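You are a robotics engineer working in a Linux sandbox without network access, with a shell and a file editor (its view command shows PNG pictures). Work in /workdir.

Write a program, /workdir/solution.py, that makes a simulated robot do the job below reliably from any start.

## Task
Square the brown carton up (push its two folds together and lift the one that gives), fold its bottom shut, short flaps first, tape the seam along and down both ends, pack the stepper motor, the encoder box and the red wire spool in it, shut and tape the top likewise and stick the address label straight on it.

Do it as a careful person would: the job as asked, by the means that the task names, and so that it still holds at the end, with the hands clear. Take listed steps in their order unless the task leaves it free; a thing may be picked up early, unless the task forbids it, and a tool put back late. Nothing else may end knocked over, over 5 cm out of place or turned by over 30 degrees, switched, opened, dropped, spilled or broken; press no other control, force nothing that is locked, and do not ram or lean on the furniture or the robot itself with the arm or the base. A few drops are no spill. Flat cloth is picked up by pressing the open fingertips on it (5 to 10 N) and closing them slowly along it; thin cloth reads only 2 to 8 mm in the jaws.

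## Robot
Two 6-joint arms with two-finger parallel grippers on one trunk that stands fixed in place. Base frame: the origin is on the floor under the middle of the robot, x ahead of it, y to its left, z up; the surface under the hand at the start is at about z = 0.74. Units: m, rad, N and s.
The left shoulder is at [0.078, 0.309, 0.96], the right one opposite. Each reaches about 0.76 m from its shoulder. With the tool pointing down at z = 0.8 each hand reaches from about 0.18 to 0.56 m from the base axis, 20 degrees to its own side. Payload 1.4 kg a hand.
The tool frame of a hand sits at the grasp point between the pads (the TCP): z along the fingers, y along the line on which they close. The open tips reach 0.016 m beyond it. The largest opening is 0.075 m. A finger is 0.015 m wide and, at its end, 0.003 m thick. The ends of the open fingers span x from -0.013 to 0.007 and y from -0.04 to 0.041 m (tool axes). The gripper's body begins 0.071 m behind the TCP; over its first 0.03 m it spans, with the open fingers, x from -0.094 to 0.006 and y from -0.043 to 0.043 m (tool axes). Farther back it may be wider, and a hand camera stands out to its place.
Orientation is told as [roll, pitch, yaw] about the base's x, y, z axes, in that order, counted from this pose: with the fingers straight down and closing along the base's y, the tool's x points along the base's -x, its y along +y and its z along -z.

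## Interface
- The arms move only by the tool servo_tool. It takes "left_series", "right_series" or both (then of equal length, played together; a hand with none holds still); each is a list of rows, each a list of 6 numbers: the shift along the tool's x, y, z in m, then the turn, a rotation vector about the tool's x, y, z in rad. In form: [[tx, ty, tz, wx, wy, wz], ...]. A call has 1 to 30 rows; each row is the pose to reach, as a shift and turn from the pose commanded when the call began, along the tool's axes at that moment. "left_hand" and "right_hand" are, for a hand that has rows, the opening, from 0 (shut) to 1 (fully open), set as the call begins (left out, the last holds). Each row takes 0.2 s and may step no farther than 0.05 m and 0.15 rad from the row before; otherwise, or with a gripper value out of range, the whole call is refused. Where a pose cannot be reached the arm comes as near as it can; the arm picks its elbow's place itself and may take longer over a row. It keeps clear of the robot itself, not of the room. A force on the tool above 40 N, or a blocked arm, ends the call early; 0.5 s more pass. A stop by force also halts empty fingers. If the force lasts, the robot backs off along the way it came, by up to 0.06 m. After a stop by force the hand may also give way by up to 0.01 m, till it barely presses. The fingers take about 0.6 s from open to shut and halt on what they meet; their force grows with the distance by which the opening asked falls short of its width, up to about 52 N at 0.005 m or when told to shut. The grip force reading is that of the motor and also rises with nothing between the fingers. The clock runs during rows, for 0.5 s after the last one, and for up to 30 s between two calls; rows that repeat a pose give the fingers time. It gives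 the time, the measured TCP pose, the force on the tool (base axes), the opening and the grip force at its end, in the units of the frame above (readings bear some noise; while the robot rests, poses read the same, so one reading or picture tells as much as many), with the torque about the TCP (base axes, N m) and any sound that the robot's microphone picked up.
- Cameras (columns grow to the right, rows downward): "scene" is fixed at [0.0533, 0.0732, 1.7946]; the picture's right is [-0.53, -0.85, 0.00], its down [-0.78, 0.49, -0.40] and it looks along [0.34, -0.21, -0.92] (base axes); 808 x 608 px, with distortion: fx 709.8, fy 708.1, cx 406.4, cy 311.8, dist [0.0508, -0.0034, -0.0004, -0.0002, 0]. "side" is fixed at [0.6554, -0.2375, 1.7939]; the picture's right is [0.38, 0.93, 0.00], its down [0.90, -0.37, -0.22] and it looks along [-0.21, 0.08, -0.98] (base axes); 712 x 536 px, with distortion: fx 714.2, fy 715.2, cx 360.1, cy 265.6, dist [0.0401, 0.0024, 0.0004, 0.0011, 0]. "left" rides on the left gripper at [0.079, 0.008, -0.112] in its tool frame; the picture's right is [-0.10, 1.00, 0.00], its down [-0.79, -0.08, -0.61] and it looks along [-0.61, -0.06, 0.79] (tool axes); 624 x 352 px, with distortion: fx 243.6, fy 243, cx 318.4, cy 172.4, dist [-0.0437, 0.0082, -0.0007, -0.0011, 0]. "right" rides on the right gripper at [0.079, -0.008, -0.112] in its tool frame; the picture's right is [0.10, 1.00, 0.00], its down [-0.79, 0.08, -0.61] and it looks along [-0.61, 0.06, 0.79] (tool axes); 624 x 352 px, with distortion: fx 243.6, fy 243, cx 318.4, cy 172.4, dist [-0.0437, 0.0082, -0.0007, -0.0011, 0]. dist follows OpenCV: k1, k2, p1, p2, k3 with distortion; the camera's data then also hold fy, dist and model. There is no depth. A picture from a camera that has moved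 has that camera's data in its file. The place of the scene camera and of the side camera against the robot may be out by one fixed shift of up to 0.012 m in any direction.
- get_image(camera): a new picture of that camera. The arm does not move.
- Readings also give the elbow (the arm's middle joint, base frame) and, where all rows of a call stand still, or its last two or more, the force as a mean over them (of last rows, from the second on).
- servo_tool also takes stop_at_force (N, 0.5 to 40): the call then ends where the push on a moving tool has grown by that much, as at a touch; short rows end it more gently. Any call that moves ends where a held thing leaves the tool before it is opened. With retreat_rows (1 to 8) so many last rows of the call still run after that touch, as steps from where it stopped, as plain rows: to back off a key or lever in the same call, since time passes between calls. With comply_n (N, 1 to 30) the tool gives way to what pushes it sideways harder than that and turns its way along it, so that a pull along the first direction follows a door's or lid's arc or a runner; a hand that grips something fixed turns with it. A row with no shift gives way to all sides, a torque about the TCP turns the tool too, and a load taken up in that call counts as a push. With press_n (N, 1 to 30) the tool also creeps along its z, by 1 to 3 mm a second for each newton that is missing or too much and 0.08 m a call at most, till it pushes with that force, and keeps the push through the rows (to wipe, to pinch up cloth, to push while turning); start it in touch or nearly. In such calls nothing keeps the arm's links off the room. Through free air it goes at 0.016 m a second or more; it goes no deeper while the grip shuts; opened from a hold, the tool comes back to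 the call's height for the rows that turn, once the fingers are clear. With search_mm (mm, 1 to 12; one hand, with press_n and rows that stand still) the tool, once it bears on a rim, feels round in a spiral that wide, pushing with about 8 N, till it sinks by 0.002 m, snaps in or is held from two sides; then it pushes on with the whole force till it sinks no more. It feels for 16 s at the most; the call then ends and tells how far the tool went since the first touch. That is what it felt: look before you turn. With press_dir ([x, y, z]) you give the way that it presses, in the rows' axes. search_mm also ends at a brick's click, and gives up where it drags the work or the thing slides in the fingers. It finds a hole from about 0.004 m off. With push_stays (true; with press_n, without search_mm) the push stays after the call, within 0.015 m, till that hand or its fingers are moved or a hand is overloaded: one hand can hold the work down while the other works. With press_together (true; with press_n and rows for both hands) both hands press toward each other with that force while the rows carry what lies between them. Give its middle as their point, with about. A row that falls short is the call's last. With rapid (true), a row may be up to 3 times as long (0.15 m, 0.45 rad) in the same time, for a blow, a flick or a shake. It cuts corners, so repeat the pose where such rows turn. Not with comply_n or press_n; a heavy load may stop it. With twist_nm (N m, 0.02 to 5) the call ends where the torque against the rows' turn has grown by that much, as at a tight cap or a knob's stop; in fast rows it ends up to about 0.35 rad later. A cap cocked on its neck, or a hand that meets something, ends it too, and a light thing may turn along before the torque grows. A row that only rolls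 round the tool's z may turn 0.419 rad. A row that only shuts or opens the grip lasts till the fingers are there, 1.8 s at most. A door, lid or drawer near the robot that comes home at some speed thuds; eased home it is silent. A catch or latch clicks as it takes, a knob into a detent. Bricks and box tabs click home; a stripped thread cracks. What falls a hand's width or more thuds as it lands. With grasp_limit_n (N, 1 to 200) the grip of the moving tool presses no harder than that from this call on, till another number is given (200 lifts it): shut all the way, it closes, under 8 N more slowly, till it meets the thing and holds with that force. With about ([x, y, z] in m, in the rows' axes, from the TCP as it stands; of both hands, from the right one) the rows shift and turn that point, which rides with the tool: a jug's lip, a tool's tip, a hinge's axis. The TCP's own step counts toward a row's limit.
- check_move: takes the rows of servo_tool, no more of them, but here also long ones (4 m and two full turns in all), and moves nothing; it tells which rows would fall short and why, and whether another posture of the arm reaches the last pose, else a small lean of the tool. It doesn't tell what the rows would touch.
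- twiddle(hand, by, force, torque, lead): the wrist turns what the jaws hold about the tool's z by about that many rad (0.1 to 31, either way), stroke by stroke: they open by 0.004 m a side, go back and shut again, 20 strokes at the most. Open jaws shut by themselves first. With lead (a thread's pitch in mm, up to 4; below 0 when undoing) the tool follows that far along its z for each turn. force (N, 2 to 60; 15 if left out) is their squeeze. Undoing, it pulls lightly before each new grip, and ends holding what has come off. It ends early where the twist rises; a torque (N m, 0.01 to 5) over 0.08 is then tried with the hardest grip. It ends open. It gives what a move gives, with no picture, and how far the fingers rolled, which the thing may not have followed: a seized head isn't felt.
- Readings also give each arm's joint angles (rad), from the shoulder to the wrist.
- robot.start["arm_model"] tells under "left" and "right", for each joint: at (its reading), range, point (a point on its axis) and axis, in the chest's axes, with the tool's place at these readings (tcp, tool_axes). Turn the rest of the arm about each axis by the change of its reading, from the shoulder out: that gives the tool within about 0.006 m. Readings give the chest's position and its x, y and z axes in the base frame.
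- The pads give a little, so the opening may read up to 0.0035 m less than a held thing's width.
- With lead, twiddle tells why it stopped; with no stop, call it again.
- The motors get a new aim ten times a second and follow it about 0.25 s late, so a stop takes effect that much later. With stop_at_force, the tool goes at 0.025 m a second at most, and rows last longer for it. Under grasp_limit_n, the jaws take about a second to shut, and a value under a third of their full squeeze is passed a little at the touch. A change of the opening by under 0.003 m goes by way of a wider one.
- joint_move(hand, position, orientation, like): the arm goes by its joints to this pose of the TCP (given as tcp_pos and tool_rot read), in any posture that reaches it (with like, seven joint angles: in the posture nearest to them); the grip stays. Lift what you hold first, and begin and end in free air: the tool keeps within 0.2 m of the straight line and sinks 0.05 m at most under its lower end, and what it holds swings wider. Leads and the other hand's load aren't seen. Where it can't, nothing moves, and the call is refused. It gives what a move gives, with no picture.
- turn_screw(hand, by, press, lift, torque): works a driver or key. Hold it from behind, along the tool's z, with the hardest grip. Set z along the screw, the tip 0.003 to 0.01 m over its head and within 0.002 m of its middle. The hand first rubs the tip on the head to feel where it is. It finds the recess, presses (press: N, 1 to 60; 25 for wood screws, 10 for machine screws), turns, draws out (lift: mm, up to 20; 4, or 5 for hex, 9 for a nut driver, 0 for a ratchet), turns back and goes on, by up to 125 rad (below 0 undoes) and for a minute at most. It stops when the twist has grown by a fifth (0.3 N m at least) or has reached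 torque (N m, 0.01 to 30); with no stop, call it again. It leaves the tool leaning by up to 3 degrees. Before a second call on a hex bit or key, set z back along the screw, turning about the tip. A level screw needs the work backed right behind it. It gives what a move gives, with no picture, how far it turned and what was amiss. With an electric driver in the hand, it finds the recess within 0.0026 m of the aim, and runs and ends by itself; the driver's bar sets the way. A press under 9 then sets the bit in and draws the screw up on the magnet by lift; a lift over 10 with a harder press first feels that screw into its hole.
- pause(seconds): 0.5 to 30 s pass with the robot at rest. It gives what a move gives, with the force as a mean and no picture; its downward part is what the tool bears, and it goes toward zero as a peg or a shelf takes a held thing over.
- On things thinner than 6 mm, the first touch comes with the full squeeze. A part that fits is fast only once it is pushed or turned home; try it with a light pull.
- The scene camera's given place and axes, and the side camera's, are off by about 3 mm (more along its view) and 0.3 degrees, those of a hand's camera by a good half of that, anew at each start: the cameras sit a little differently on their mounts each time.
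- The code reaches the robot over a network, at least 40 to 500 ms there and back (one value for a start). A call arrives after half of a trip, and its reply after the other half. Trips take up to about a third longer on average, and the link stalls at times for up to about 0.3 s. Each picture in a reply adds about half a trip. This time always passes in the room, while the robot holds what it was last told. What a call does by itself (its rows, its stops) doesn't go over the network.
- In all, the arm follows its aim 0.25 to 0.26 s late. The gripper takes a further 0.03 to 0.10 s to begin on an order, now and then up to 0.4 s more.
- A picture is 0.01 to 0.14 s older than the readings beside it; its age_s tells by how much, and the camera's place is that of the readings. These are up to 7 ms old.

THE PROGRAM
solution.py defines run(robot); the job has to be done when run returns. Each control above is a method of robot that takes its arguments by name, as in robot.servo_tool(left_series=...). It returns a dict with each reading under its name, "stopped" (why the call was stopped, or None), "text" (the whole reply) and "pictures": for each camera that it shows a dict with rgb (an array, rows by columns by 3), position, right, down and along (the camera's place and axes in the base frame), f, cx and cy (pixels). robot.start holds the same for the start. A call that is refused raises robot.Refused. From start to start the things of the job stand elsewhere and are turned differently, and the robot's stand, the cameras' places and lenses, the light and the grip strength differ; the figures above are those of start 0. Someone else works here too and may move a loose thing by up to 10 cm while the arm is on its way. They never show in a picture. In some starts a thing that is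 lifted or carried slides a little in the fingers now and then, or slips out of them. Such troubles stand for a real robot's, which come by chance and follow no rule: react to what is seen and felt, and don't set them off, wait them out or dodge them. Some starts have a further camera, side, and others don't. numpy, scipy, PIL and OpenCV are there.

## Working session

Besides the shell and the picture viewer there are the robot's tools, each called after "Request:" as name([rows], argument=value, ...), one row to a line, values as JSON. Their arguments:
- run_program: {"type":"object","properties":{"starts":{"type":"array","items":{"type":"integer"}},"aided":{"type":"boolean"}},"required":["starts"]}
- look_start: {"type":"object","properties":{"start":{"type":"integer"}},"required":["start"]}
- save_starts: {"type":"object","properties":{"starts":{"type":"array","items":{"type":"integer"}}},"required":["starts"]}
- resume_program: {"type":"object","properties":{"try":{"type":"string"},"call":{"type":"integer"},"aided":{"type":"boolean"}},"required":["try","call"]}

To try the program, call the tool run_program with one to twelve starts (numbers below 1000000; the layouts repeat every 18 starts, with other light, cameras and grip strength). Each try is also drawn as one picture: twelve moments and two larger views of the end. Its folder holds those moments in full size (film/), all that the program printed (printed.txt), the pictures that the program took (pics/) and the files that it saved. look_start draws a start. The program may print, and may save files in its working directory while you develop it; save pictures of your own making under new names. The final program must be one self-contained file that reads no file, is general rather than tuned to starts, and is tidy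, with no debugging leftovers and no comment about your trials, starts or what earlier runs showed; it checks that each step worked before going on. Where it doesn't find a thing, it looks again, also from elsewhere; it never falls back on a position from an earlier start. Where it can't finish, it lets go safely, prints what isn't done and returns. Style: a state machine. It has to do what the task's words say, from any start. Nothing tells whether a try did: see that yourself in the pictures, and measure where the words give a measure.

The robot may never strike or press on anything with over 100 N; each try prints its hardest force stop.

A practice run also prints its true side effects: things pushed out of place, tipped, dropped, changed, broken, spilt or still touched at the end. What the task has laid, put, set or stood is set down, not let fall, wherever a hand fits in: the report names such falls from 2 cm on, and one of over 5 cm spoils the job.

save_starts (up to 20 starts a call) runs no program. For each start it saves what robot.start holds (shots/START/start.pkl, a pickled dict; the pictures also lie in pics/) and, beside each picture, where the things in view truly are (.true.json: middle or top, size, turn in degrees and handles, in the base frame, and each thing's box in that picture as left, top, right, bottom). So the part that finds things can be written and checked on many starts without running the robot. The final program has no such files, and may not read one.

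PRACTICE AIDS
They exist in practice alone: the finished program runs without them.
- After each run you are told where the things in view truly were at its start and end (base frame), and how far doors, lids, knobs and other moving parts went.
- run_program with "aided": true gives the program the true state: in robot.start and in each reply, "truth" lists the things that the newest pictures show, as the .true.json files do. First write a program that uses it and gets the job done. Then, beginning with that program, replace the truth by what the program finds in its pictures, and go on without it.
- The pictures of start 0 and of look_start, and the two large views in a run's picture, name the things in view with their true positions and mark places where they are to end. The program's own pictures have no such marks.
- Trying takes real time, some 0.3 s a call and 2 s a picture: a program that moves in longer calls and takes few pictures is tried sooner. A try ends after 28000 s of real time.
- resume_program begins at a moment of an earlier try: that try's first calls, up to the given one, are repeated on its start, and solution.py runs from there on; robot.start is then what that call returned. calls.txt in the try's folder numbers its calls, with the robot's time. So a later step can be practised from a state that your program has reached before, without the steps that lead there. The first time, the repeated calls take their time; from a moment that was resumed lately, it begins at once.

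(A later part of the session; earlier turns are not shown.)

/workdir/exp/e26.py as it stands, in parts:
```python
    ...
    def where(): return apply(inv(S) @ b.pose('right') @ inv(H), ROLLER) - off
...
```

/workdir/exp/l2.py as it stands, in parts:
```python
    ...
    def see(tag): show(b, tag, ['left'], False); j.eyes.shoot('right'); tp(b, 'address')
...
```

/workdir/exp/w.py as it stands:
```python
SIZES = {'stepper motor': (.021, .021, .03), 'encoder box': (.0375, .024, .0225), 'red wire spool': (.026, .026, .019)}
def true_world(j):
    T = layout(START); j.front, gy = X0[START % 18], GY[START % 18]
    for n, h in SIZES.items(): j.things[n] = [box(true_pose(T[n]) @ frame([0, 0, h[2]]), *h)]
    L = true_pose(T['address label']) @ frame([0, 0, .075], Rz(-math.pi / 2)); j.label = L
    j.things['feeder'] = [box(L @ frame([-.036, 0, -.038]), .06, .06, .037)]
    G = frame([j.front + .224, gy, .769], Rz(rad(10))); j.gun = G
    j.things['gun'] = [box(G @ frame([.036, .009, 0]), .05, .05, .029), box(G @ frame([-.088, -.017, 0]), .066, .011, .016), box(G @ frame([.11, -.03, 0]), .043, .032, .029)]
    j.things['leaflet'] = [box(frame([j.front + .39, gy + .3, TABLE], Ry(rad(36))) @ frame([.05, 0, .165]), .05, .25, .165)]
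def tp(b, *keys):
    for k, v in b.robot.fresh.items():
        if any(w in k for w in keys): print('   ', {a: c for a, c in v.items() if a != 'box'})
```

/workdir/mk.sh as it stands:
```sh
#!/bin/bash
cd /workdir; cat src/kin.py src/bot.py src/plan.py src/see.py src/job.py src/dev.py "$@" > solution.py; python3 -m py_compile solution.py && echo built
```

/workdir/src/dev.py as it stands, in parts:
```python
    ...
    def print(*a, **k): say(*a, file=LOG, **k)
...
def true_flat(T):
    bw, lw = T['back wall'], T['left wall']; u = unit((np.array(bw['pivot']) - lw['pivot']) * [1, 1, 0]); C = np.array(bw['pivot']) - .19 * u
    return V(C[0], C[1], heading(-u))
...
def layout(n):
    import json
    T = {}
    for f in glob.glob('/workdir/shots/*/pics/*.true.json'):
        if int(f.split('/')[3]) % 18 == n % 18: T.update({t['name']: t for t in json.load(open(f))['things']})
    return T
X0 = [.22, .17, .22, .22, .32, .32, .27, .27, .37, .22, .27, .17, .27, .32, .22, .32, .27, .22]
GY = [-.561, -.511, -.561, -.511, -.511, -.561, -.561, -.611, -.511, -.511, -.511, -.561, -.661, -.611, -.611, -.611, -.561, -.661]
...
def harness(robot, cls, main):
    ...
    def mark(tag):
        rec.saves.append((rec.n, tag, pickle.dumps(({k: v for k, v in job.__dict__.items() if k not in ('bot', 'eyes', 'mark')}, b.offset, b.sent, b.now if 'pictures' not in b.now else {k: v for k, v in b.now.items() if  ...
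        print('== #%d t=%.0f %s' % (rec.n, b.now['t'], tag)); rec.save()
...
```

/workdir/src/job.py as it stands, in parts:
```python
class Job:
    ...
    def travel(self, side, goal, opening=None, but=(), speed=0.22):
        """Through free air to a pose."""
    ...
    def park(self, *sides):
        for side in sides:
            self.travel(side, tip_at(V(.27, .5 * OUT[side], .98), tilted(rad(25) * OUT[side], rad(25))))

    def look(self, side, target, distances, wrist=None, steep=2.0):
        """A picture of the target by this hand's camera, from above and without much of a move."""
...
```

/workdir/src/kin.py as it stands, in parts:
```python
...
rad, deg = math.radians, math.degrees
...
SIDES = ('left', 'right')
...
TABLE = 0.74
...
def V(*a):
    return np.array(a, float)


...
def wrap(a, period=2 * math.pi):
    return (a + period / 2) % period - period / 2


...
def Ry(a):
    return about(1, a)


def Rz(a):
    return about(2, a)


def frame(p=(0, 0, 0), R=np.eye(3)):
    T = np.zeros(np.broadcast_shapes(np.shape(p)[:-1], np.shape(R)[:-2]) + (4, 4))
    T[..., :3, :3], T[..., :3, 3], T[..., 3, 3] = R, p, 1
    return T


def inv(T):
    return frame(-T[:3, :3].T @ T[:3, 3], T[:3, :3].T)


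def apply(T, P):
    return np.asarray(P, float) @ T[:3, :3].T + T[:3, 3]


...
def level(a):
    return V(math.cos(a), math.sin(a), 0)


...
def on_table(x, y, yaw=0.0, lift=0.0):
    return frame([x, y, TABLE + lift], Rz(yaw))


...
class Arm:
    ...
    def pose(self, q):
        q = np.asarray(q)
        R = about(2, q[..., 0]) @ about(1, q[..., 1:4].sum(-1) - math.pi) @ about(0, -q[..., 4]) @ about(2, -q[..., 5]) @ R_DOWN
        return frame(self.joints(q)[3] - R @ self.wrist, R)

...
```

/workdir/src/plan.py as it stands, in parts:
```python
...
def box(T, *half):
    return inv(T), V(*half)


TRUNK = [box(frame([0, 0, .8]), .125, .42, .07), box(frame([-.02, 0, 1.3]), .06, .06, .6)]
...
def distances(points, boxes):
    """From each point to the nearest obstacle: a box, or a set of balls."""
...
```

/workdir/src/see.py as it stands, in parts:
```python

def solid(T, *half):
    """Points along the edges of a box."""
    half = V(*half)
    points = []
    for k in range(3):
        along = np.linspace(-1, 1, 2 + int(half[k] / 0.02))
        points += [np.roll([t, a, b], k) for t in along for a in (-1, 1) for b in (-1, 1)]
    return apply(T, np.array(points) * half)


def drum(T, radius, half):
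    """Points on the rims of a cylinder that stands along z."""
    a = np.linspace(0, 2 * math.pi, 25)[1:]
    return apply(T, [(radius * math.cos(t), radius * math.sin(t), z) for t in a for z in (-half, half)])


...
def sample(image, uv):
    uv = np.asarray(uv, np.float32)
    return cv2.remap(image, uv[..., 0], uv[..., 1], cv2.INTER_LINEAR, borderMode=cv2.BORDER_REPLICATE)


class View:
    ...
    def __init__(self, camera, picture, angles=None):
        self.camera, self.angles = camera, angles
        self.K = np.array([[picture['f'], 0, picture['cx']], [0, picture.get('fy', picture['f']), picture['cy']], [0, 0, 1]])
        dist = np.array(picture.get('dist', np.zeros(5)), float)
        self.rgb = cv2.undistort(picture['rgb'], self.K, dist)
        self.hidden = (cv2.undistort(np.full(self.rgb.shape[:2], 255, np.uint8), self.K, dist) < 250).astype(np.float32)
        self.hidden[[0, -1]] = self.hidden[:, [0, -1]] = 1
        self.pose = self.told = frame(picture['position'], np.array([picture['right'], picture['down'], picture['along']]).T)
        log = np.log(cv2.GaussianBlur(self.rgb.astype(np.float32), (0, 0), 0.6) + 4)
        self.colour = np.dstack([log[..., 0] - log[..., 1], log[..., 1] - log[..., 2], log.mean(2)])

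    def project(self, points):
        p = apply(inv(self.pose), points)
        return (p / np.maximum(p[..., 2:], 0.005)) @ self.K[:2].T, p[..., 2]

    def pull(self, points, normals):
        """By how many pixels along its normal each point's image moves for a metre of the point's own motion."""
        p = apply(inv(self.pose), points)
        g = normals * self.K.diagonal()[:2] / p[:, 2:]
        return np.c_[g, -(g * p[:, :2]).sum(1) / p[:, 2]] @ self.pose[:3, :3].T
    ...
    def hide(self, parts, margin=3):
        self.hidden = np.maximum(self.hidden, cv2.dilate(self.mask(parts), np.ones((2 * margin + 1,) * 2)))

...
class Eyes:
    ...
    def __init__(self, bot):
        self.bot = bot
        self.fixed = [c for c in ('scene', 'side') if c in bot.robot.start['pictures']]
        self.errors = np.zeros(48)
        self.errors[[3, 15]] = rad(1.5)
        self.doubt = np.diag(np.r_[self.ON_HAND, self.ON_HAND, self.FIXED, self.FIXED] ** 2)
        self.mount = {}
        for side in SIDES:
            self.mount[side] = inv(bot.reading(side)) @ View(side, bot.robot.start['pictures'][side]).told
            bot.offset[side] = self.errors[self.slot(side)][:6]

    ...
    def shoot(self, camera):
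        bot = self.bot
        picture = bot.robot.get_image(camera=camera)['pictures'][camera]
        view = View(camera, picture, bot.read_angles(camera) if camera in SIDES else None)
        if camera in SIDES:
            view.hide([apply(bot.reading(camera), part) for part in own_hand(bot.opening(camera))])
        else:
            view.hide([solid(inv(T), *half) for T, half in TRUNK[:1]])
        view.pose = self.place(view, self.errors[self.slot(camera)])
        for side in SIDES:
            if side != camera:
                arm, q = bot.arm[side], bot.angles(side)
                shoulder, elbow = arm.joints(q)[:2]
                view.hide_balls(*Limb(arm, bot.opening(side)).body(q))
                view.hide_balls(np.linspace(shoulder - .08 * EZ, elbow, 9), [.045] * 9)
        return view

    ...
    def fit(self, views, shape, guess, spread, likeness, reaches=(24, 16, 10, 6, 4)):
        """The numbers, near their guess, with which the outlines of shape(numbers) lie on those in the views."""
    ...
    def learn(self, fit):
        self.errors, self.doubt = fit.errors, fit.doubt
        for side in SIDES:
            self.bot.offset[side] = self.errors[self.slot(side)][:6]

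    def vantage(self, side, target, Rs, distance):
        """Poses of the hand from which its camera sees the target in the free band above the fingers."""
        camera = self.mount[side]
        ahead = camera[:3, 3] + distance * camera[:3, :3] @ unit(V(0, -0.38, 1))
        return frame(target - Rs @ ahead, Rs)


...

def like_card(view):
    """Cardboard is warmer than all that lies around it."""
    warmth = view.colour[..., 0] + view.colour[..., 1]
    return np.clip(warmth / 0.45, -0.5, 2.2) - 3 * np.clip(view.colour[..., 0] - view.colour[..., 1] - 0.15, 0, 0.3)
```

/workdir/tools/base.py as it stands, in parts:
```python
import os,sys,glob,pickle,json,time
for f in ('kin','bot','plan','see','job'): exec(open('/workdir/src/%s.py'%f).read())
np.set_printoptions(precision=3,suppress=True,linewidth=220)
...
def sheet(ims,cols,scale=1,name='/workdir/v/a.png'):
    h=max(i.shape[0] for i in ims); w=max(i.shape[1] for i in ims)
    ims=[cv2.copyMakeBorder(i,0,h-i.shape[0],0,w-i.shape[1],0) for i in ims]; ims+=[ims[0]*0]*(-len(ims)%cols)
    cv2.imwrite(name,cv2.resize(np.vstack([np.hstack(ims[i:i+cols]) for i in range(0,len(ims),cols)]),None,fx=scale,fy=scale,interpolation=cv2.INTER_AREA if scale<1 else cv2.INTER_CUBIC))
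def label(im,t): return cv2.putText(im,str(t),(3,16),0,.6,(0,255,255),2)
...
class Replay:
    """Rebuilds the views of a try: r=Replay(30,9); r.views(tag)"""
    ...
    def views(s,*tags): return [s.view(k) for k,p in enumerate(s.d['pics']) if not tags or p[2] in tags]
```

```bash
cd /workdir; python3 - <<'EOF'
s=open('src/see.py').read()
s=s[:s.index("def like_card(view):")].rstrip()+"\n"
s=s.replace("""        self.colour = np.dstack([log[..., 0] - log[..., 1], log[..., 1] - log[..., 2], log.mean(2)])
""","""        self.colour = np.dstack([log[..., 0] - log[..., 1], log[..., 1] - log[..., 2], log.mean(2)])
        self.balance(np.zeros(2))

    def balance(self, cast):
        \"\"\"Redness, warmth and shade (against the table's), without the camera's colour cast.\"\"\"
        self.red = self.colour[..., 0] - cast[0]
        self.warm = self.red + self.colour[..., 1] - cast[1]
        table = (abs(self.warm - 0.13) < 0.05) & (self.hidden == 0)
        self.shade = (np.percentile(self.colour[..., 2][table], 70) if table.sum() > 2000 else 5.1) - self.colour[..., 2]
""")
s=s.replace("""        self.mount = {}
""","""        self.cast = {camera: np.zeros(2) for camera in self.CAMERAS}
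        self.mount = {}
""")
s=s.replace("""            view.hide([solid(inv(T), *half) for T, half in TRUNK[:1]])
""","""            view.hide(solids(TRUNK[:1]))
        view.balance(self.cast[camera])
""")
s=s.replace('''def drum(T''','''def solids(boxes):
    return [solid(inv(where), *half) for where, half in boxes]


def drum(T''')
s=s.replace('''    def vantage(self''','''    def balance(self, views, card):
        """Each camera's colour cast, from points that lie on cardboard."""
        for camera in {view.camera for view in views}:
            own = [view for view in views if view.camera == camera]
            seen = np.concatenate([sample(v.colour, uv)[0][sample(v.hidden, uv)[0] == 0] for v in own for uv in [v.project(card)[0][None]]])
            if len(seen) > 10:
                self.cast[camera] = np.clip(np.median(seen, 0)[:2] - CARD_COLOUR, -0.12, 0.12)
            for view in own:
                view.balance(self.cast[camera])

    def vantage(self''')
s=s.replace("\n\ndef solid(T, *half):","\n\nCARD_COLOUR = 0.21, 0.29\n\n\ndef solid(T, *half):",1)
open('src/see.py','w').write(s)
d=open('src/dev.py').read()
d=d.replace("job.eyes.errors, job.eyes.doubt","job.eyes.errors, job.eyes.doubt, job.eyes.cast")
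open('src/dev.py','w').write(d)
EOF
cat > src/find.py <<'EOF'


def like_card(view):
    return np.clip(view.warm / 0.45, -0.5, 2.2) - 3 * np.clip(2 * view.red - view.warm - 0.15, 0, 0.3)


def like_brown(view):
    return np.clip(1.6 - abs(view.warm - 0.52) / 0.15, 0, 1) * (view.red < 0.42)


def like_table(view):
    return np.clip(1.5 - abs(view.warm - 0.15) / 0.05, 0, 1) * np.clip(3 - view.shade / 0.25, 0, 1)


def like_red(view):
    return np.clip((2 * view.red - view.warm - 0.15) / 0.3, 0, 1)


def like_blue(view):
    return np.clip((-view.warm - 0.3) / 0.3, 0, 1)


def like_dark(view):
    return np.clip((view.shade - 0.3) / 0.4, 0, 1) * (view.warm < 0.05)


def like_thing(view):
    """Whatever is colder, redder or much darker than the table."""
    return np.clip(np.maximum(np.maximum((0.12 - view.warm) / 0.12, like_red(view)), (view.shade - 0.6) / 0.4), 0, 1)


def like_paper(view):
    return np.clip(0.6 - 1.2 * view.shade, -0.3, 1) - np.clip(view.warm / 0.25, 0, 0.6)


CELL = 0.005
MAP = np.dstack(np.meshgrid(np.arange(0.1, 0.95, CELL), np.arange(-0.85, 0.42, CELL), indexing='ij'))


def overhead(views, likeness, height):
    """A map of the table from above: the mean likeness of what the views show at this height over it."""
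    points = np.dstack([MAP, np.full(MAP.shape[:2], TABLE + height)])
    total, weight = 0, 0.03
    for view in views:
        uv, depth = view.project(points)
        ray = view.pose[:3, 3] - points
        w = (depth > 0.05) * (sample(view.hidden, uv) == 0) * ray[..., 2] ** 2 / (ray ** 2).sum(-1)
        total, weight = total + w * sample(likeness(view).astype(np.float32), uv), weight + w
    return (total / weight).astype(np.float32)


def search(views, patches, yaws, allowed=True):
    """The x, y and yaw at which the patches (likeness, height, x, y, half length, half width, rim) stand out best, and how well."""
    maps = [overhead(views, *patch[:2]) for patch in patches]
    reach = int(max(math.hypot(abs(x) + a + rim, abs(y) + b + rim) for _, _, x, y, a, b, rim in patches) / CELL) + 1
    grid = CELL * np.dstack(np.mgrid[-reach:reach + 1, -reach:reach + 1])
    best = None
    for yaw in np.radians(yaws):
        score = 0
        for image, (_, _, x, y, a, b, rim) in zip(maps, patches):
            out = (abs(grid @ Rz(yaw)[:2, :2] - [x, y]) - [a, b]).max(-1)
            inner, ring = np.clip(0.5 - out / CELL, 0, 1), (out > 0) & (out < rim)
            score = score + cv2.filter2D(image, -1, inner / inner.sum() - ring / max(ring.sum(), 1), borderType=cv2.BORDER_CONSTANT)
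        score = np.where(allowed, score / len(patches), -1)
        cell = np.unravel_index(score.argmax(), score.shape)
        if best is None or score[cell] > best[1]:
            best = V(*MAP[cell], yaw), float(score[cell])
    return best


def table_edges(views, middle):
    """The x of the table's front edge and the y of its left edge, given a place on it."""
    top = overhead(views, like_table, 0) + overhead(views, like_brown, 0)
    xs, ys = MAP[:, 0, 0], MAP[0, :, 1]

    def rise(profile):
        return np.convolve(profile, [1] * 7 + [0] + [-1] * 7, 'same')
    front = xs[np.argmax(rise(top[:, abs(ys - middle[1]) < 0.3].mean(1)) * (xs < middle[0]))]
    left = ys[np.argmax(-rise(top[(xs > front) & (xs < front + 0.45)].mean(0)) * (ys > middle[1] + 0.2))]
    return float(front), float(left)


# The carton: half its inner length and width, the height of its walls, its flaps and its board.
LONG, SHORT, WALL, FLAP, BOARD = 0.11, 0.08, 0.091, 0.08, 0.0035
TUBE = WALL / 2 + FLAP
ITEMS = 'stepper motor', 'encoder box', 'red wire spool'
MOTOR, ENCODER, SPOOL = ITEMS
GUN, LABEL, LEAFLET, FLAT, CARTON = 'tape gun', 'label feeder', 'leaflet', 'flat carton', 'carton'


def part(x, y, z, *half, lean=0.0):
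    return frame([x, y, z], Ry(lean)), V(*half)


# Each thing in its own frame on the table: its boxes, the patches by which it is found, its yaws and the least score of a find.
Kind = namedtuple('Kind', 'parts patches yaws least')
KINDS = {
    FLAT: Kind([part(-.08, 0, .0107, .11, TUBE, .0018), part(.08, 0, .0018, .11, TUBE, .0018),
                part(.11, 0, .008, .08, TUBE, .0018, lean=.035), part(-.11, 0, .0045, .08, TUBE, .0018, lean=.035)],
               [(like_brown, .008, 0, 0, .19, TUBE, .03)], range(0, 180, 3), .45),
    GUN: Kind([part(.036, .009, .029, .05, .05, .029), part(-.088, -.017, .029, .066, .011, .016), part(.115, -.035, .029, .04, .028, .029)],
              [(like_red, .055, .036, .009, .03, .03, .02), (like_red, .04, -.088, -.017, .066, .011, .015)], range(-180, 180, 4), .3),
    LABEL: Kind([part(-.037, 0, .037, .06, .059, .037), part(0, 0, .075, .0475, .031, .001)],
                [(like_paper, .075, 0, 0, .0475, .031, .02), (like_dark, .075, -.073, 0, .022, .058, 0), (like_dark, .04, -.037, 0, .058, .058, .04)],
                range(90, 271, 5), .25),
    LEAFLET: Kind([part(.135, 0, .11, .04, .21, .163, lean=.63)],
                  [(lambda view: -like_table(view), 0, .04, 0, .04, .21, .03), (like_brown, .06, .07, 0, .05, .19, 0)], range(-30, 31, 3), -1),
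    ENCODER: Kind([part(0, 0, .0225, .0375, .024, .0225)],
                  [(like_blue, .035, 0, 0, .0375, .024, .02), (like_thing, .045, 0, 0, .0375, .024, .015)], range(0, 180, 10), .15),
    SPOOL: Kind([part(0, 0, .019, .024, .024, .019)],
                [(like_red, .018, 0, 0, .03, .03, 0), (like_paper, .038, 0, 0, .021, .021, .015), (like_thing, .03, 0, 0, .022, .022, .02)], [0, 45], .15),
    MOTOR: Kind([part(0, 0, .02, .021, .021, .02), part(0, 0, .05, .003, .003, .01)],
                [(like_thing, .038, 0, 0, .021, .021, .02), (like_thing, .008, 0, 0, .021, .021, .02)], range(0, 90, 15), .2),
}


def boxes_of(name, place):
    return [box(on_table(*place) @ T, *half) for T, half in KINDS[name].parts]


def outline_of(name, place):
    """The convex parts whose outline the cameras are to find, and the likeness by which they do."""
    T = on_table(*place)
    if name == GUN:
        return [drum(T @ frame([.036, .009, .053]), .037, .002), solids(boxes_of(name, place))[1]]
    if name == SPOOL:
        return [drum(T @ frame([0, 0, .019]), .026, .019)]
    if name == MOTOR:
        return [np.concatenate([solid(T @ frame([0, 0, .02]), *half, .02) for half in ((.021, .017), (.017, .021))])]
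    return solids(boxes_of(name, place))[name == LABEL:]


LIKENESS = {FLAT: like_card, GUN: like_red, LABEL: like_paper, ENCODER: like_thing, SPOOL: like_thing, MOTOR: like_thing}
EOF
sed -i 's|src/see.py src/job.py|src/see.py src/find.py src/job.py|' mk.sh; sed -i "s/'see','job'/'see','find','job'/" tools/base.py
cat > exp/s2.py <<'EOF'
def run(robot): harness(robot, Job, main)
SURVEY = {'right': [(29, 1, 91, 75, 34, -105), (6, 25, 100, 41, 54, -96), (-1, -18, 114, 74, 5, -25), (-51, 7, 125, 40, -63, 93)],
          'left': [(4, 13, 115, 47, 54, -97), (-21, 5, 86, 79, 11, 10), (-53, -3, 100, 62, -24, 95), (-48, 38, 60, 75, -44, 78)]}
def main(j):
    b = j.bot; j.things['unknown'] = [box(frame([.65, -.2, .7]), .5, 1, .125), box(frame([.85, -.25, .9]), .3, .35, .11)]
    j.park('left'); b.tag = 'survey'
    for side in ('right', 'left'):
        for q in SURVEY[side]:
            j.travel(side, b.arm[side].pose(np.radians(q)), 0.0); j.eyes.shoot(side)
        if side == 'right':
            j.park(side)
            for c in j.eyes.fixed: j.eyes.shoot(c)
    true_world(j); del j.things['unknown']; b.tag = 'near'
    for n in ITEMS: j.look('left', V(*layout(START)[n]['centre']), (.17, .2, .23))
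    j.look('left', j.label[:3, 3], (.17, .2, .23))
    F = true_flat(b.robot.truth); C = V(F[0], F[1], TABLE); b.tag = 'cal'
    for w in ((40, 35, -60), (50, -35, 0)): j.look('left', C + .12 * level(F[2]), (.2, .23), w)
    j.park('left')
    for w in ((40, -45, 60), (50, 35, 0)): j.look('right', C - .12 * level(F[2]), (.2, .23), w)
    b.tag = 'near'; j.look('right', apply(j.gun, [-.03, 0, 0]), (.2, .23))
EOF
./mk.sh exp/w.py exp/s2.py && python3 tools/sim.py 0 6 2>&1 | tail
```

```text
built
--- start 0
== #39 t=69 end
real 5 s, sim 69
--- start 6
== #39 t=69 end
real 4 s, sim 69
```

Request:
run_program(starts=[0,6,10,17], aided=true)

```text
start 0: the program ran to its end; ended at 74 s after 39 calls; force stops 0; side effects: none; picture: runs/033_start0/film.png
truly, at the start (base frame, m): brown carton middle [0.403, -0.182, 0.742], turned -102.0 degrees; stepper motor middle [0.262, 0.188, 0.77], turned -16.0 degrees; brown carton inside top [0.364, -0.174, 0.823], turned -102.0 degrees; encoder box middle [0.319, 0.038, 0.762], turned -28.0 degrees; red wire spool middle [0.429, 0.018, 0.759], turned 152.0 degrees; address label middle [0.541, 0.103, 0.815], turned -97.0 degrees; brown carton left bottom flap middle [0.328, -0.135, 0.748], turned to 0.0 degrees (shut 90.0, open 0.0); brown carton front bottom flap middle [0.318, -0.164, 0.742], turned to 0.0 degrees (shut 90.0, open 0.0); brown carton left wall middle [0.409, -0.152, 0.748], turned to 2.0 degrees (shut 90.0, open 0.0); brown carton back bottom flap middle [0.286, -0.321, 0.751], turned to 0.0 degrees (shut 90.0, open 0.0); brown carton back wall middle [0.371, -0.338, 0.751], turned to 178.0 degrees (shut 90.0, open 0.0); brown carton left top flap middle [0.49, -0.169, 0.748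], turned to 0.0 degrees (shut 90.0, open 0.0); brown carton front top flap middle [0.488, -0.199, 0.742], turned to 0.0 degrees (shut 90.0, open 0.0); brown carton back top flap middle [0.455, -0.356, 0.751], turned to 0.0 degrees (shut 90.0, open 0.0); label feeder middle [0.576, 0.099, 0.777], turned -97.0 degrees; carton leaflet middle [0.723, -0.229, 0.873], turned -79.0 degrees
truly, at the end (base frame, m): brown carton middle [0.403, -0.182, 0.742], turned -102.0 degrees; stepper motor middle [0.262, 0.188, 0.77], turned -16.0 degrees; brown carton inside top [0.364, -0.174, 0.823], turned -102.0 degrees; encoder box middle [0.319, 0.038, 0.762], turned -28.0 degrees; red wire spool middle [0.429, 0.018, 0.759], turned 152.0 degrees; address label middle [0.541, 0.103, 0.815], turned -97.0 degrees; red tape gun middle [0.444, -0.561, 0.769], turned 10.0 degrees; brown carton right top flap middle [0.446, -0.384, 0.745], turned to -0.0 degrees (shut 90.0, open 0.0); brown carton back top flap middle [0.455, -0.356, 0.751], turned to 0.0 degrees (shut 90.0, open 0.0); brown carton right wall middle [0.365, -0.368, 0.745], turned to 2.0 degrees (shut 90.0, open 0.0); brown carton back wall middle [0.371, -0.338, 0.751], turned to 178.0 degrees (shut 90.0, open 0.0); brown carton right bottom flap middle [0.284, -0.351, 0.745], turned to -0.0 degrees (shut 90.0, open 0.0); brown carton back bottom flap middle [0.286, -0.321, 0.751], turned to 0.0 degrees (shut 90.0, open 0.0); brown carton front top flap middle [0.488, -0.199, 0.742], turned to 0.0 degrees (shut 90.0, open 0.0); brown carton left top flap middle [0.49, -0.169, 0.748], turned to 0.0 degrees (shut 90.0, open 0.0); brown carton left wall middle [0.409, -0.152, 0.748], turned to 2.0 degrees (shut 90.0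, open 0.0)
truly, parts that move: brown carton left bottom flap turns from 90 (shut) to 0 (open) degrees: 0 at the start, 0 to 0 on the way, 0 at the end; brown carton front bottom flap turns from 90 (shut) to 0 (open) degrees: 0 at the start, 0 to 0 on the way, 0 at the end; brown carton left wall turns from 90 (shut) to 0 (open) degrees: 2 at the start, 2 to 2 on the way, 2 at the end; brown carton back bottom flap turns from 90 (shut) to 0 (open) degrees: 0 at the start, 0 to 0 on the way, 0 at the end; brown carton back wall turns from 90 (shut) to 0 (open) degrees: 178 at the start, 178 to 178 on the way, 178 at the end; brown carton left top flap turns from 90 (shut) to 0 (open) degrees: 0 at the start, 0 to 0 on the way, 0 at the end; brown carton front top flap turns from 90 (shut) to 0 (open) degrees: 0 at the start, 0 to 0 on the way, 0 at the end; brown carton back top flap turns from 90 (shut) to 0 (open) degrees: 0 at the start, 0 to 0 on the way, 0 at the end

start 6: the program ran to its end; ended at 86 s after 39 calls; force stops 0; side effects: none; picture: runs/033_start6/film.png
truly, at the start (base frame, m): brown carton middle [0.468, -0.158, 0.742], turned -98.0 degrees; stepper motor middle [0.332, 0.115, 0.77], turned 41.0 degrees; brown carton inside top [0.429, -0.152, 0.823], turned -98.0 degrees; encoder box middle [0.535, 0.058, 0.762], turned -140.0 degrees; red wire spool middle [0.627, -0.021, 0.759], turned -4.0 degrees; address label middle [0.625, 0.092, 0.815], turned -88.0 degrees; brown carton front bottom flap middle [0.382, -0.146, 0.742], turned to 0.0 degrees (shut 90.0, open 0.0); brown carton left bottom flap middle [0.39, -0.117, 0.748], turned to 0.0 degrees (shut 90.0, open 0.0); brown carton back bottom flap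 middle [0.361, -0.304, 0.751], turned to 0.0 degrees (shut 90.0, open 0.0); brown carton right bottom flap middle [0.36, -0.335, 0.745], turned to -0.0 degrees (shut 90.0, open 0.0); brown carton left wall middle [0.472, -0.128, 0.748], turned to 2.0 degrees (shut 90.0, open 0.0); brown carton back wall middle [0.446, -0.316, 0.751], turned to 178.0 degrees (shut 90.0, open 0.0); brown carton right wall middle [0.442, -0.346, 0.745], turned to 2.0 degrees (shut 90.0, open 0.0); brown carton left top flap middle [0.554, -0.139, 0.748], turned to 0.0 degrees (shut 90.0, open 0.0); brown carton front top flap middle [0.554, -0.169, 0.742], turned to 0.0 degrees (shut 90.0, open 0.0); brown carton back top flap middle [0.532, -0.328, 0.751], turned to 0.0 degrees (shut 90.0, open 0.0)
truly, at the end (base frame, m): stepper motor middle [0.332, 0.115, 0.77], turned 41.0 degrees; brown carton inside top [0.429, -0.152, 0.823], turned -98.0 degrees; encoder box middle [0.535, 0.058, 0.762], turned -140.0 degrees; red wire spool middle [0.627, -0.021, 0.759], turned -4.0 degrees; address label middle [0.625, 0.092, 0.815], turned -88.0 degrees; red tape gun middle [0.494, -0.561, 0.769], turned 10.0 degrees; brown carton right top flap middle [0.524, -0.357, 0.745], turned to -0.0 degrees (shut 90.0, open 0.0); brown carton right wall middle [0.442, -0.346, 0.745], turned to 2.0 degrees (shut 90.0, open 0.0); brown carton back top flap middle [0.532, -0.328, 0.751], turned to 0.0 degrees (shut 90.0, open 0.0); brown carton back wall middle [0.446, -0.316, 0.751], turned to 178.0 degrees (shut 90.0, open 0.0); brown carton right bottom flap middle [0.36, -0.335, 0.745], turned to -0.0 degrees (shut 90.0, open 0.0); brown carton back bottom flap middle [0.361, -0.304, 0.751],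 turned to 0.0 degrees (shut 90.0, open 0.0); brown carton front top flap middle [0.554, -0.169, 0.742], turned to 0.0 degrees (shut 90.0, open 0.0); carton leaflet middle [0.803, -0.269, 0.873], turned -86.0 degrees; brown carton left top flap middle [0.554, -0.139, 0.748], turned to 0.0 degrees (shut 90.0, open 0.0); brown carton front bottom flap middle [0.382, -0.146, 0.742], turned to 0.0 degrees (shut 90.0, open 0.0)
truly, parts that move: brown carton front bottom flap turns from 90 (shut) to 0 (open) degrees: 0 at the start, 0 to 0 on the way, 0 at the end; brown carton left bottom flap turns from 90 (shut) to 0 (open) degrees: 0 at the start, 0 to 0 on the way, 0 at the end; brown carton back bottom flap turns from 90 (shut) to 0 (open) degrees: 0 at the start, 0 to 0 on the way, 0 at the end; brown carton right bottom flap turns from 90 (shut) to 0 (open) degrees: -0 at the start, -0 to -0 on the way, -0 at the end; brown carton left wall turns from 90 (shut) to 0 (open) degrees: 2 at the start, 2 to 2 on the way, 2 at the end; brown carton back wall turns from 90 (shut) to 0 (open) degrees: 178 at the start, 178 to 178 on the way, 178 at the end; brown carton right wall turns from 90 (shut) to 0 (open) degrees: 2 at the start, 2 to 2 on the way, 2 at the end; brown carton left top flap turns from 90 (shut) to 0 (open) degrees: 0 at the start, 0 to 0 on the way, 0 at the end

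start 10: the program ran to its end; ended at 73 s after 39 calls; force stops 0; side effects: none; picture: runs/033_start10/film.png
truly, at the start (base frame, m): brown carton middle [0.45, -0.11, 0.742], turned -90.0 degrees; stepper motor middle [0.615, 0.005, 0.77], turned -65.0 degrees; brown carton inside top [0.41, -0.11, 0.823], turned -90.0 degrees; encoder box middle [0.308, 0.22, 0.762], turned 65.0 degrees; red wire spool middle [0.505, 0.165, 0.759], turned 92.0 degrees; address label middle [0.575, 0.145, 0.815], turned -90.0 degrees; brown carton left bottom flap middle [0.368, -0.08, 0.748], turned to 0.0 degrees (shut 90.0, open 0.0); brown carton front bottom flap middle [0.364, -0.11, 0.742], turned to 0.0 degrees (shut 90.0, open 0.0); brown carton left wall middle [0.45, -0.08, 0.748], turned to 2.0 degrees (shut 90.0, open 0.0); brown carton back bottom flap middle [0.364, -0.27, 0.751], turned to 0.0 degrees (shut 90.0, open 0.0); brown carton right bottom flap middle [0.368, -0.3, 0.745], turned to -0.0 degrees (shut 90.0, open 0.0); brown carton back wall middle [0.45, -0.27, 0.751], turned to 178.0 degrees (shut 90.0, open 0.0); brown carton left top flap middle [0.532, -0.08, 0.748], turned to 0.0 degrees (shut 90.0, open 0.0); brown carton front top flap middle [0.536, -0.11, 0.742], turned to 0.0 degrees (shut 90.0, open 0.0); brown carton right wall middle [0.45, -0.3, 0.745], turned to 2.0 degrees (shut 90.0, open 0.0); brown carton back top flap middle [0.536, -0.27, 0.751], turned to 0.0 degrees (shut 90.0, open 0.0)
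truly, at the end (base frame, m): brown carton middle [0.45, -0.11, 0.742], turned -90.0 degrees; stepper motor middle [0.615, 0.005, 0.77], turned -65.0 degrees; brown carton inside top [0.41, -0.11, 0.823], turned -90.0 degrees; encoder box middle [0.308, 0.22, 0.762], turned 65.0 degrees; red wire spool middle [0.505, 0.165, 0.759], turned 92.0 degrees; address label middle [0.575, 0.145, 0.815], turned -90.0 degrees; red tape gun middle [0.494, -0.511, 0.769], turned 10.0 degrees; brown carton right wall middle [0.45, -0.3, 0.745], turned to 2.0 degrees (shut 90.0, open 0.0); brown carton right top flap middle [0.533, -0.3, 0.745], turned to -0.0 degrees (shut 90.0, open 0.0); brown carton back wall middle [0.45, -0.27, 0.751], turned to 178.0 degrees (shut 90.0, open 0.0); brown carton back top flap middle [0.536, -0.27, 0.751], turned to 0.0 degrees (shut 90.0, open 0.0); brown carton right bottom flap middle [0.368, -0.3, 0.745], turned to -0.0 degrees (shut 90.0, open 0.0); brown carton back bottom flap middle [0.364, -0.27, 0.751], turned to 0.0 degrees (shut 90.0, open 0.0); brown carton front top flap middle [0.536, -0.11, 0.742], turned to 0.0 degrees (shut 90.0, open 0.0); brown carton front bottom flap middle [0.364, -0.11, 0.742], turned to 0.0 degrees (shut 90.0, open 0.0); brown carton left wall middle [0.45, -0.08, 0.748], turned to 2.0 degrees (shut 90.0, open 0.0)
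truly, parts that move: brown carton left bottom flap turns from 90 (shut) to 0 (open) degrees: 0 at the start, 0 to 0 on the way, 0 at the end; brown carton front bottom flap turns from 90 (shut) to 0 (open) degrees: 0 at the start, 0 to 0 on the way, 0 at the end; brown carton left wall turns from 90 (shut) to 0 (open) degrees: 2 at the start, 2 to 2 on the way, 2 at the end; brown carton back bottom flap turns from 90 (shut) to 0 (open) degrees: 0 at the start, 0 to 0 on the way, 0 at the end; brown carton right bottom flap turns from 90 (shut) to 0 (open) degrees: -0 at the start, -0 to -0 on the way, -0 at the end; brown carton back wall turns from 90 (shut) to 0 (open) degrees: 178 at the start, 178 to 178 on the way, 178 at the end; brown carton left top flap turns from 90 (shut) to 0 (open) degrees: 0 at the start, 0 to 0 on the way, 0 at the end; brown carton front top flap turns from 90 (shut) to 0 (open) degrees: 0 at the start, 0 to 0 on the way, 0 at the end

start 17: the program ran to its end; ended at 77 s after 39 calls; force stops 0; side effects: none; picture: runs/033_start17/film.png
truly, at the start (base frame, m): brown carton middle [0.433, -0.271, 0.742], turned -92.0 degrees; stepper motor middle [0.468, -0.033, 0.77], turned 161.0 degrees; brown carton inside top [0.393, -0.269, 0.823], turned -92.0 degrees; encoder box middle [0.378, -0.033, 0.762], turned 1.0 degrees; red wire spool middle [0.334, -0.102, 0.759], turned -93.0 degrees; address label middle [0.565, 0.02, 0.815], turned -101.0 degrees; brown carton left bottom flap middle [0.352, -0.238, 0.748], turned to 0.0 degrees (shut 90.0, open 0.0); brown carton front bottom flap middle [0.347, -0.268, 0.742], turned to 0.0 degrees (shut 90.0, open 0.0); brown carton left wall middle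 [0.434, -0.241, 0.748], turned to 2.0 degrees (shut 90.0, open 0.0); brown carton back bottom flap middle [0.341, -0.428, 0.751], turned to 0.0 degrees (shut 90.0, open 0.0); brown carton right bottom flap middle [0.344, -0.458, 0.745], turned to -0.0 degrees (shut 90.0, open 0.0); brown carton back wall middle [0.427, -0.431, 0.751], turned to 178.0 degrees (shut 90.0, open 0.0); brown carton left top flap middle [0.516, -0.244, 0.748], turned to 0.0 degrees (shut 90.0, open 0.0); brown carton front top flap middle [0.519, -0.274, 0.742], turned to 0.0 degrees (shut 90.0, open 0.0); brown carton right wall middle [0.426, -0.461, 0.745], turned to 2.0 degrees (shut 90.0, open 0.0); brown carton back top flap middle [0.514, -0.434, 0.751], turned to 0.0 degrees (shut 90.0, open 0.0)
truly, at the end (base frame, m): brown carton middle [0.433, -0.271, 0.742], turned -92.0 degrees; stepper motor middle [0.468, -0.033, 0.77], turned 161.0 degrees; brown carton inside top [0.393, -0.269, 0.823], turned -92.0 degrees; encoder box middle [0.378, -0.033, 0.762], turned 1.0 degrees; red wire spool middle [0.334, -0.102, 0.759], turned -93.0 degrees; address label middle [0.565, 0.02, 0.815], turned -101.0 degrees; red tape gun middle [0.444, -0.661, 0.769], turned 10.0 degrees; brown carton right wall middle [0.426, -0.461, 0.745], turned to 2.0 degrees (shut 90.0, open 0.0); brown carton right top flap middle [0.509, -0.464, 0.745], turned to -0.0 degrees (shut 90.0, open 0.0); brown carton back wall middle [0.427, -0.431, 0.751], turned to 178.0 degrees (shut 90.0, open 0.0); brown carton right bottom flap middle [0.344, -0.458, 0.745], turned to -0.0 degrees (shut 90.0, open 0.0); brown carton back top flap middle [0.514, -0.434, 0.751], turned to 0.0 degrees (shut 90.0, open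 0.0); brown carton back bottom flap middle [0.341, -0.428, 0.751], turned to 0.0 degrees (shut 90.0, open 0.0); carton leaflet middle [0.751, -0.45, 0.873], turned -96.0 degrees; brown carton front top flap middle [0.519, -0.274, 0.742], turned to 0.0 degrees (shut 90.0, open 0.0); brown carton front bottom flap middle [0.347, -0.268, 0.742], turned to 0.0 degrees (shut 90.0, open 0.0)
truly, parts that move: brown carton left bottom flap turns from 90 (shut) to 0 (open) degrees: 0 at the start, 0 to 0 on the way, 0 at the end; brown carton front bottom flap turns from 90 (shut) to 0 (open) degrees: 0 at the start, 0 to 0 on the way, 0 at the end; brown carton left wall turns from 90 (shut) to 0 (open) degrees: 2 at the start, 2 to 2 on the way, 2 at the end; brown carton back bottom flap turns from 90 (shut) to 0 (open) degrees: 0 at the start, 0 to 0 on the way, 0 at the end; brown carton right bottom flap turns from 90 (shut) to 0 (open) degrees: -0 at the start, -0 to -0 on the way, -0 at the end; brown carton back wall turns from 90 (shut) to 0 (open) degrees: 178 at the start, 178 to 178 on the way, 178 at the end; brown carton left top flap turns from 90 (shut) to 0 (open) degrees: 0 at the start, 0 to 0 on the way, 0 at the end; brown carton front top flap turns from 90 (shut) to 0 (open) degrees: 0 at the start, 0 to 0 on the way, 0 at the end
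```

```bash
cd /workdir; cat > tools/t7.py <<'EOF'
exec(open('/workdir/tools/base.py').read())
def tru(s,r):
    T=layout(s); T.update(r.truth); x0,gy=X0[s%18],GY[s%18]; pl=lambda n,d=0:V(*T[n]['centre'][:2],rad(T[n]['yaw']+d))
    o={FLAT:true_flat(r.truth),GUN:V(x0+.224,gy,rad(10)),LABEL:pl('address label',-90),**{n:pl(n) for n in ITEMS}}
    if 'carton leaflet' in T: o[LEAFLET]=pl('carton leaflet',90); o[LEAFLET][:2]-=.0965*level(o[LEAFLET][2])[:2]
    return o,x0,gy+.79
PER={FLAT:180,ENCODER:180,MOTOR:90,SPOOL:1}
def err(n,p,t): return '%4d %4d %4d'%(*((p-t)[:2]*1e3).round(),round(deg(wrap(p[2]-t[2],rad(PER.get(n,360)))))) if t is not None else str(p)
if __name__=='__main__':
  ims=[]
  for tr,s in [(33,0),(33,6),(33,10),(33,17),(30,9),(30,7),(30,11),(30,16)]:
    r=Replay(tr,s); e=r.eyes; vs=[v for v in r.views('survey','fixed') if v.camera in SIDES or len(sys.argv)>1]; T,x0,y1=tru(s,r); t0=time.time()
    K=KINDS[FLAT]; p,sc=search(vs,K.patches,K.yaws); line='%2d flat %s %.2f'%(s,err(FLAT,p,T[FLAT]),sc)
    if abs(wrap(p[2]-T[FLAT][2]))>2: p[2]+=math.pi
    f=e.fit(vs,lambda x:outline_of(FLAT,x),p,[.02,.02,.06],like_card,(30,24,16,10,6,4)); e.learn(f); p=f.numbers
    e.balance(vs,apply(on_table(*p,.01),[(x,y,0) for x in np.linspace(-.15,.15,9) for y in np.linspace(-.1,.1,7)]))
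    fr,le=table_edges(vs,p); print(line,'->',err(FLAT,p,T[FLAT]),'%.2f'%f.share,'edges %d %d'%((fr-x0)*1e3,(le-y1)*1e3))
    ok=(MAP[...,0]>fr+.015)&(MAP[...,1]<le-.015); line='   '
    on=lambda n,p,m:distances(np.dstack([MAP,0*MAP[...,0]+TABLE+.01]),[(w,h+[0,0,1]) for w,h in boxes_of(n,p)])>m
    ok&=on(FLAT,p,.012)
    for n in (LEAFLET,GUN,LABEL,ENCODER,SPOOL,MOTOR):
        K=KINDS[n]; p,sc=search(vs,K.patches,K.yaws,ok); line+=' |%s %s %.2f'%(n[:3],err(n,p,T.get(n)),sc)
        ok&=on(n,p,.012) if n!=LEAFLET else (MAP-p[:2])@level(p[2])[:2]<.03
        if n==GUN: ok&=MAP[...,1]>p[1]
    print(line,'%.1fs'%(time.time()-t0))
    if s in (6,17): ims+=[cv2.cvtColor((overhead(vs,l,z)[::-1,::-1]*255).clip(0,255).astype(np.uint8),8) for l,z in ((like_table,0),(like_brown,.008),(like_thing,.038),(like_paper,.075),(like_dark,.075),(like_red,.03))]
  sheet(ims,3,2)
EOF
python3 tools/t7.py
```

```text
 0 flat    3   -5    3 0.75 ->   -8    4    1 0.69 edges -14 186
    |lea -383   22  -20 0.56 |tap -224   -9  150 0.07 |lab -256  -93   72 0.19 |enc  -54  142   -2 0.19 |red -209 -303    0 0.05 |ste   43  207   16 0.14 4.3s
 6 flat  -17   12    2 0.67 ->   -2   -4   -2 0.87 edges -9 6
    |lea -387   66  -13 0.63 |tap -209  -49  174 0.17 |lab -345  -37   88 0.23 |enc -180   67   10 0.20 |red -307 -129    0 0.04 |ste    3 -225   34 0.03 4.2s
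10 flat  -15   -5    0 0.85 ->    4    0    0 0.93 edges -4 136
    |lea -417    0    0 0.65 |tap -159  -64  178 0.30 |lab -290  -75   90 0.15 |enc   -3    5    5 0.43 |red -170  230    0 0.04 |ste -320  390  -25 0.09 4.7s
17 flat  -30  -14   -4 0.70 ->    2    0   -1 0.85 edges -4 286
    |lea -360  110    6 0.63 |tap -164  -64  178 0.20 |lab -245  -55   56 0.17 |enc  -58 -642  -81 0.12 |red  -14    2    0 0.23 |ste -208  193   34 0.28 5.4s
 9 flat    4  -13    0 0.79 ->   -9   -5   -1 0.87 edges -14 6
    |lea -361   75  -13 0.59 |tap -179  -74 -178 0.39 |lab -343 -206  -90 0.18 |enc -107   43   36 0.24 |red  -15   81    0 0.32 |ste  -22 -435  -13 0.05 4.5s
 7 flat  -16    4   -1 0.85 ->   -7   -1   -1 0.92 edges -14 11
    |lea [ 0.385 -0.305  0.524] 0.61 |tap   -9    6    2 0.70 |lab -340  -50  -94 0.12 |enc   -3 -641  -27 0.16 |red  -99 -521    0 0.05 |ste  163 -519   16 0.06 4.6s
11 flat  -20    6    1 0.72 ->  -11    3    0 0.88 edges -19 -153
    |lea -420   38   -5 0.39 |tap -189  -64 -178 0.32 |lab -318 -138   77 0.23 |enc -108 -294  -86 0.07 |red -155 -464    0 0.06 |ste -210 -304  -43 0.01 4.5s
16 flat   -1    4   -1 0.81 ->   -9    3   -1 0.93 edges -14 11
    |lea -322   57  -24 0.65 |tap -194   86   94 0.06 |lab  -30   14  -29 0.29 |enc    0    2   -6 0.47 |red  104 -103    0 0.45 |ste -108  112  -30 0.45 4.6s
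```

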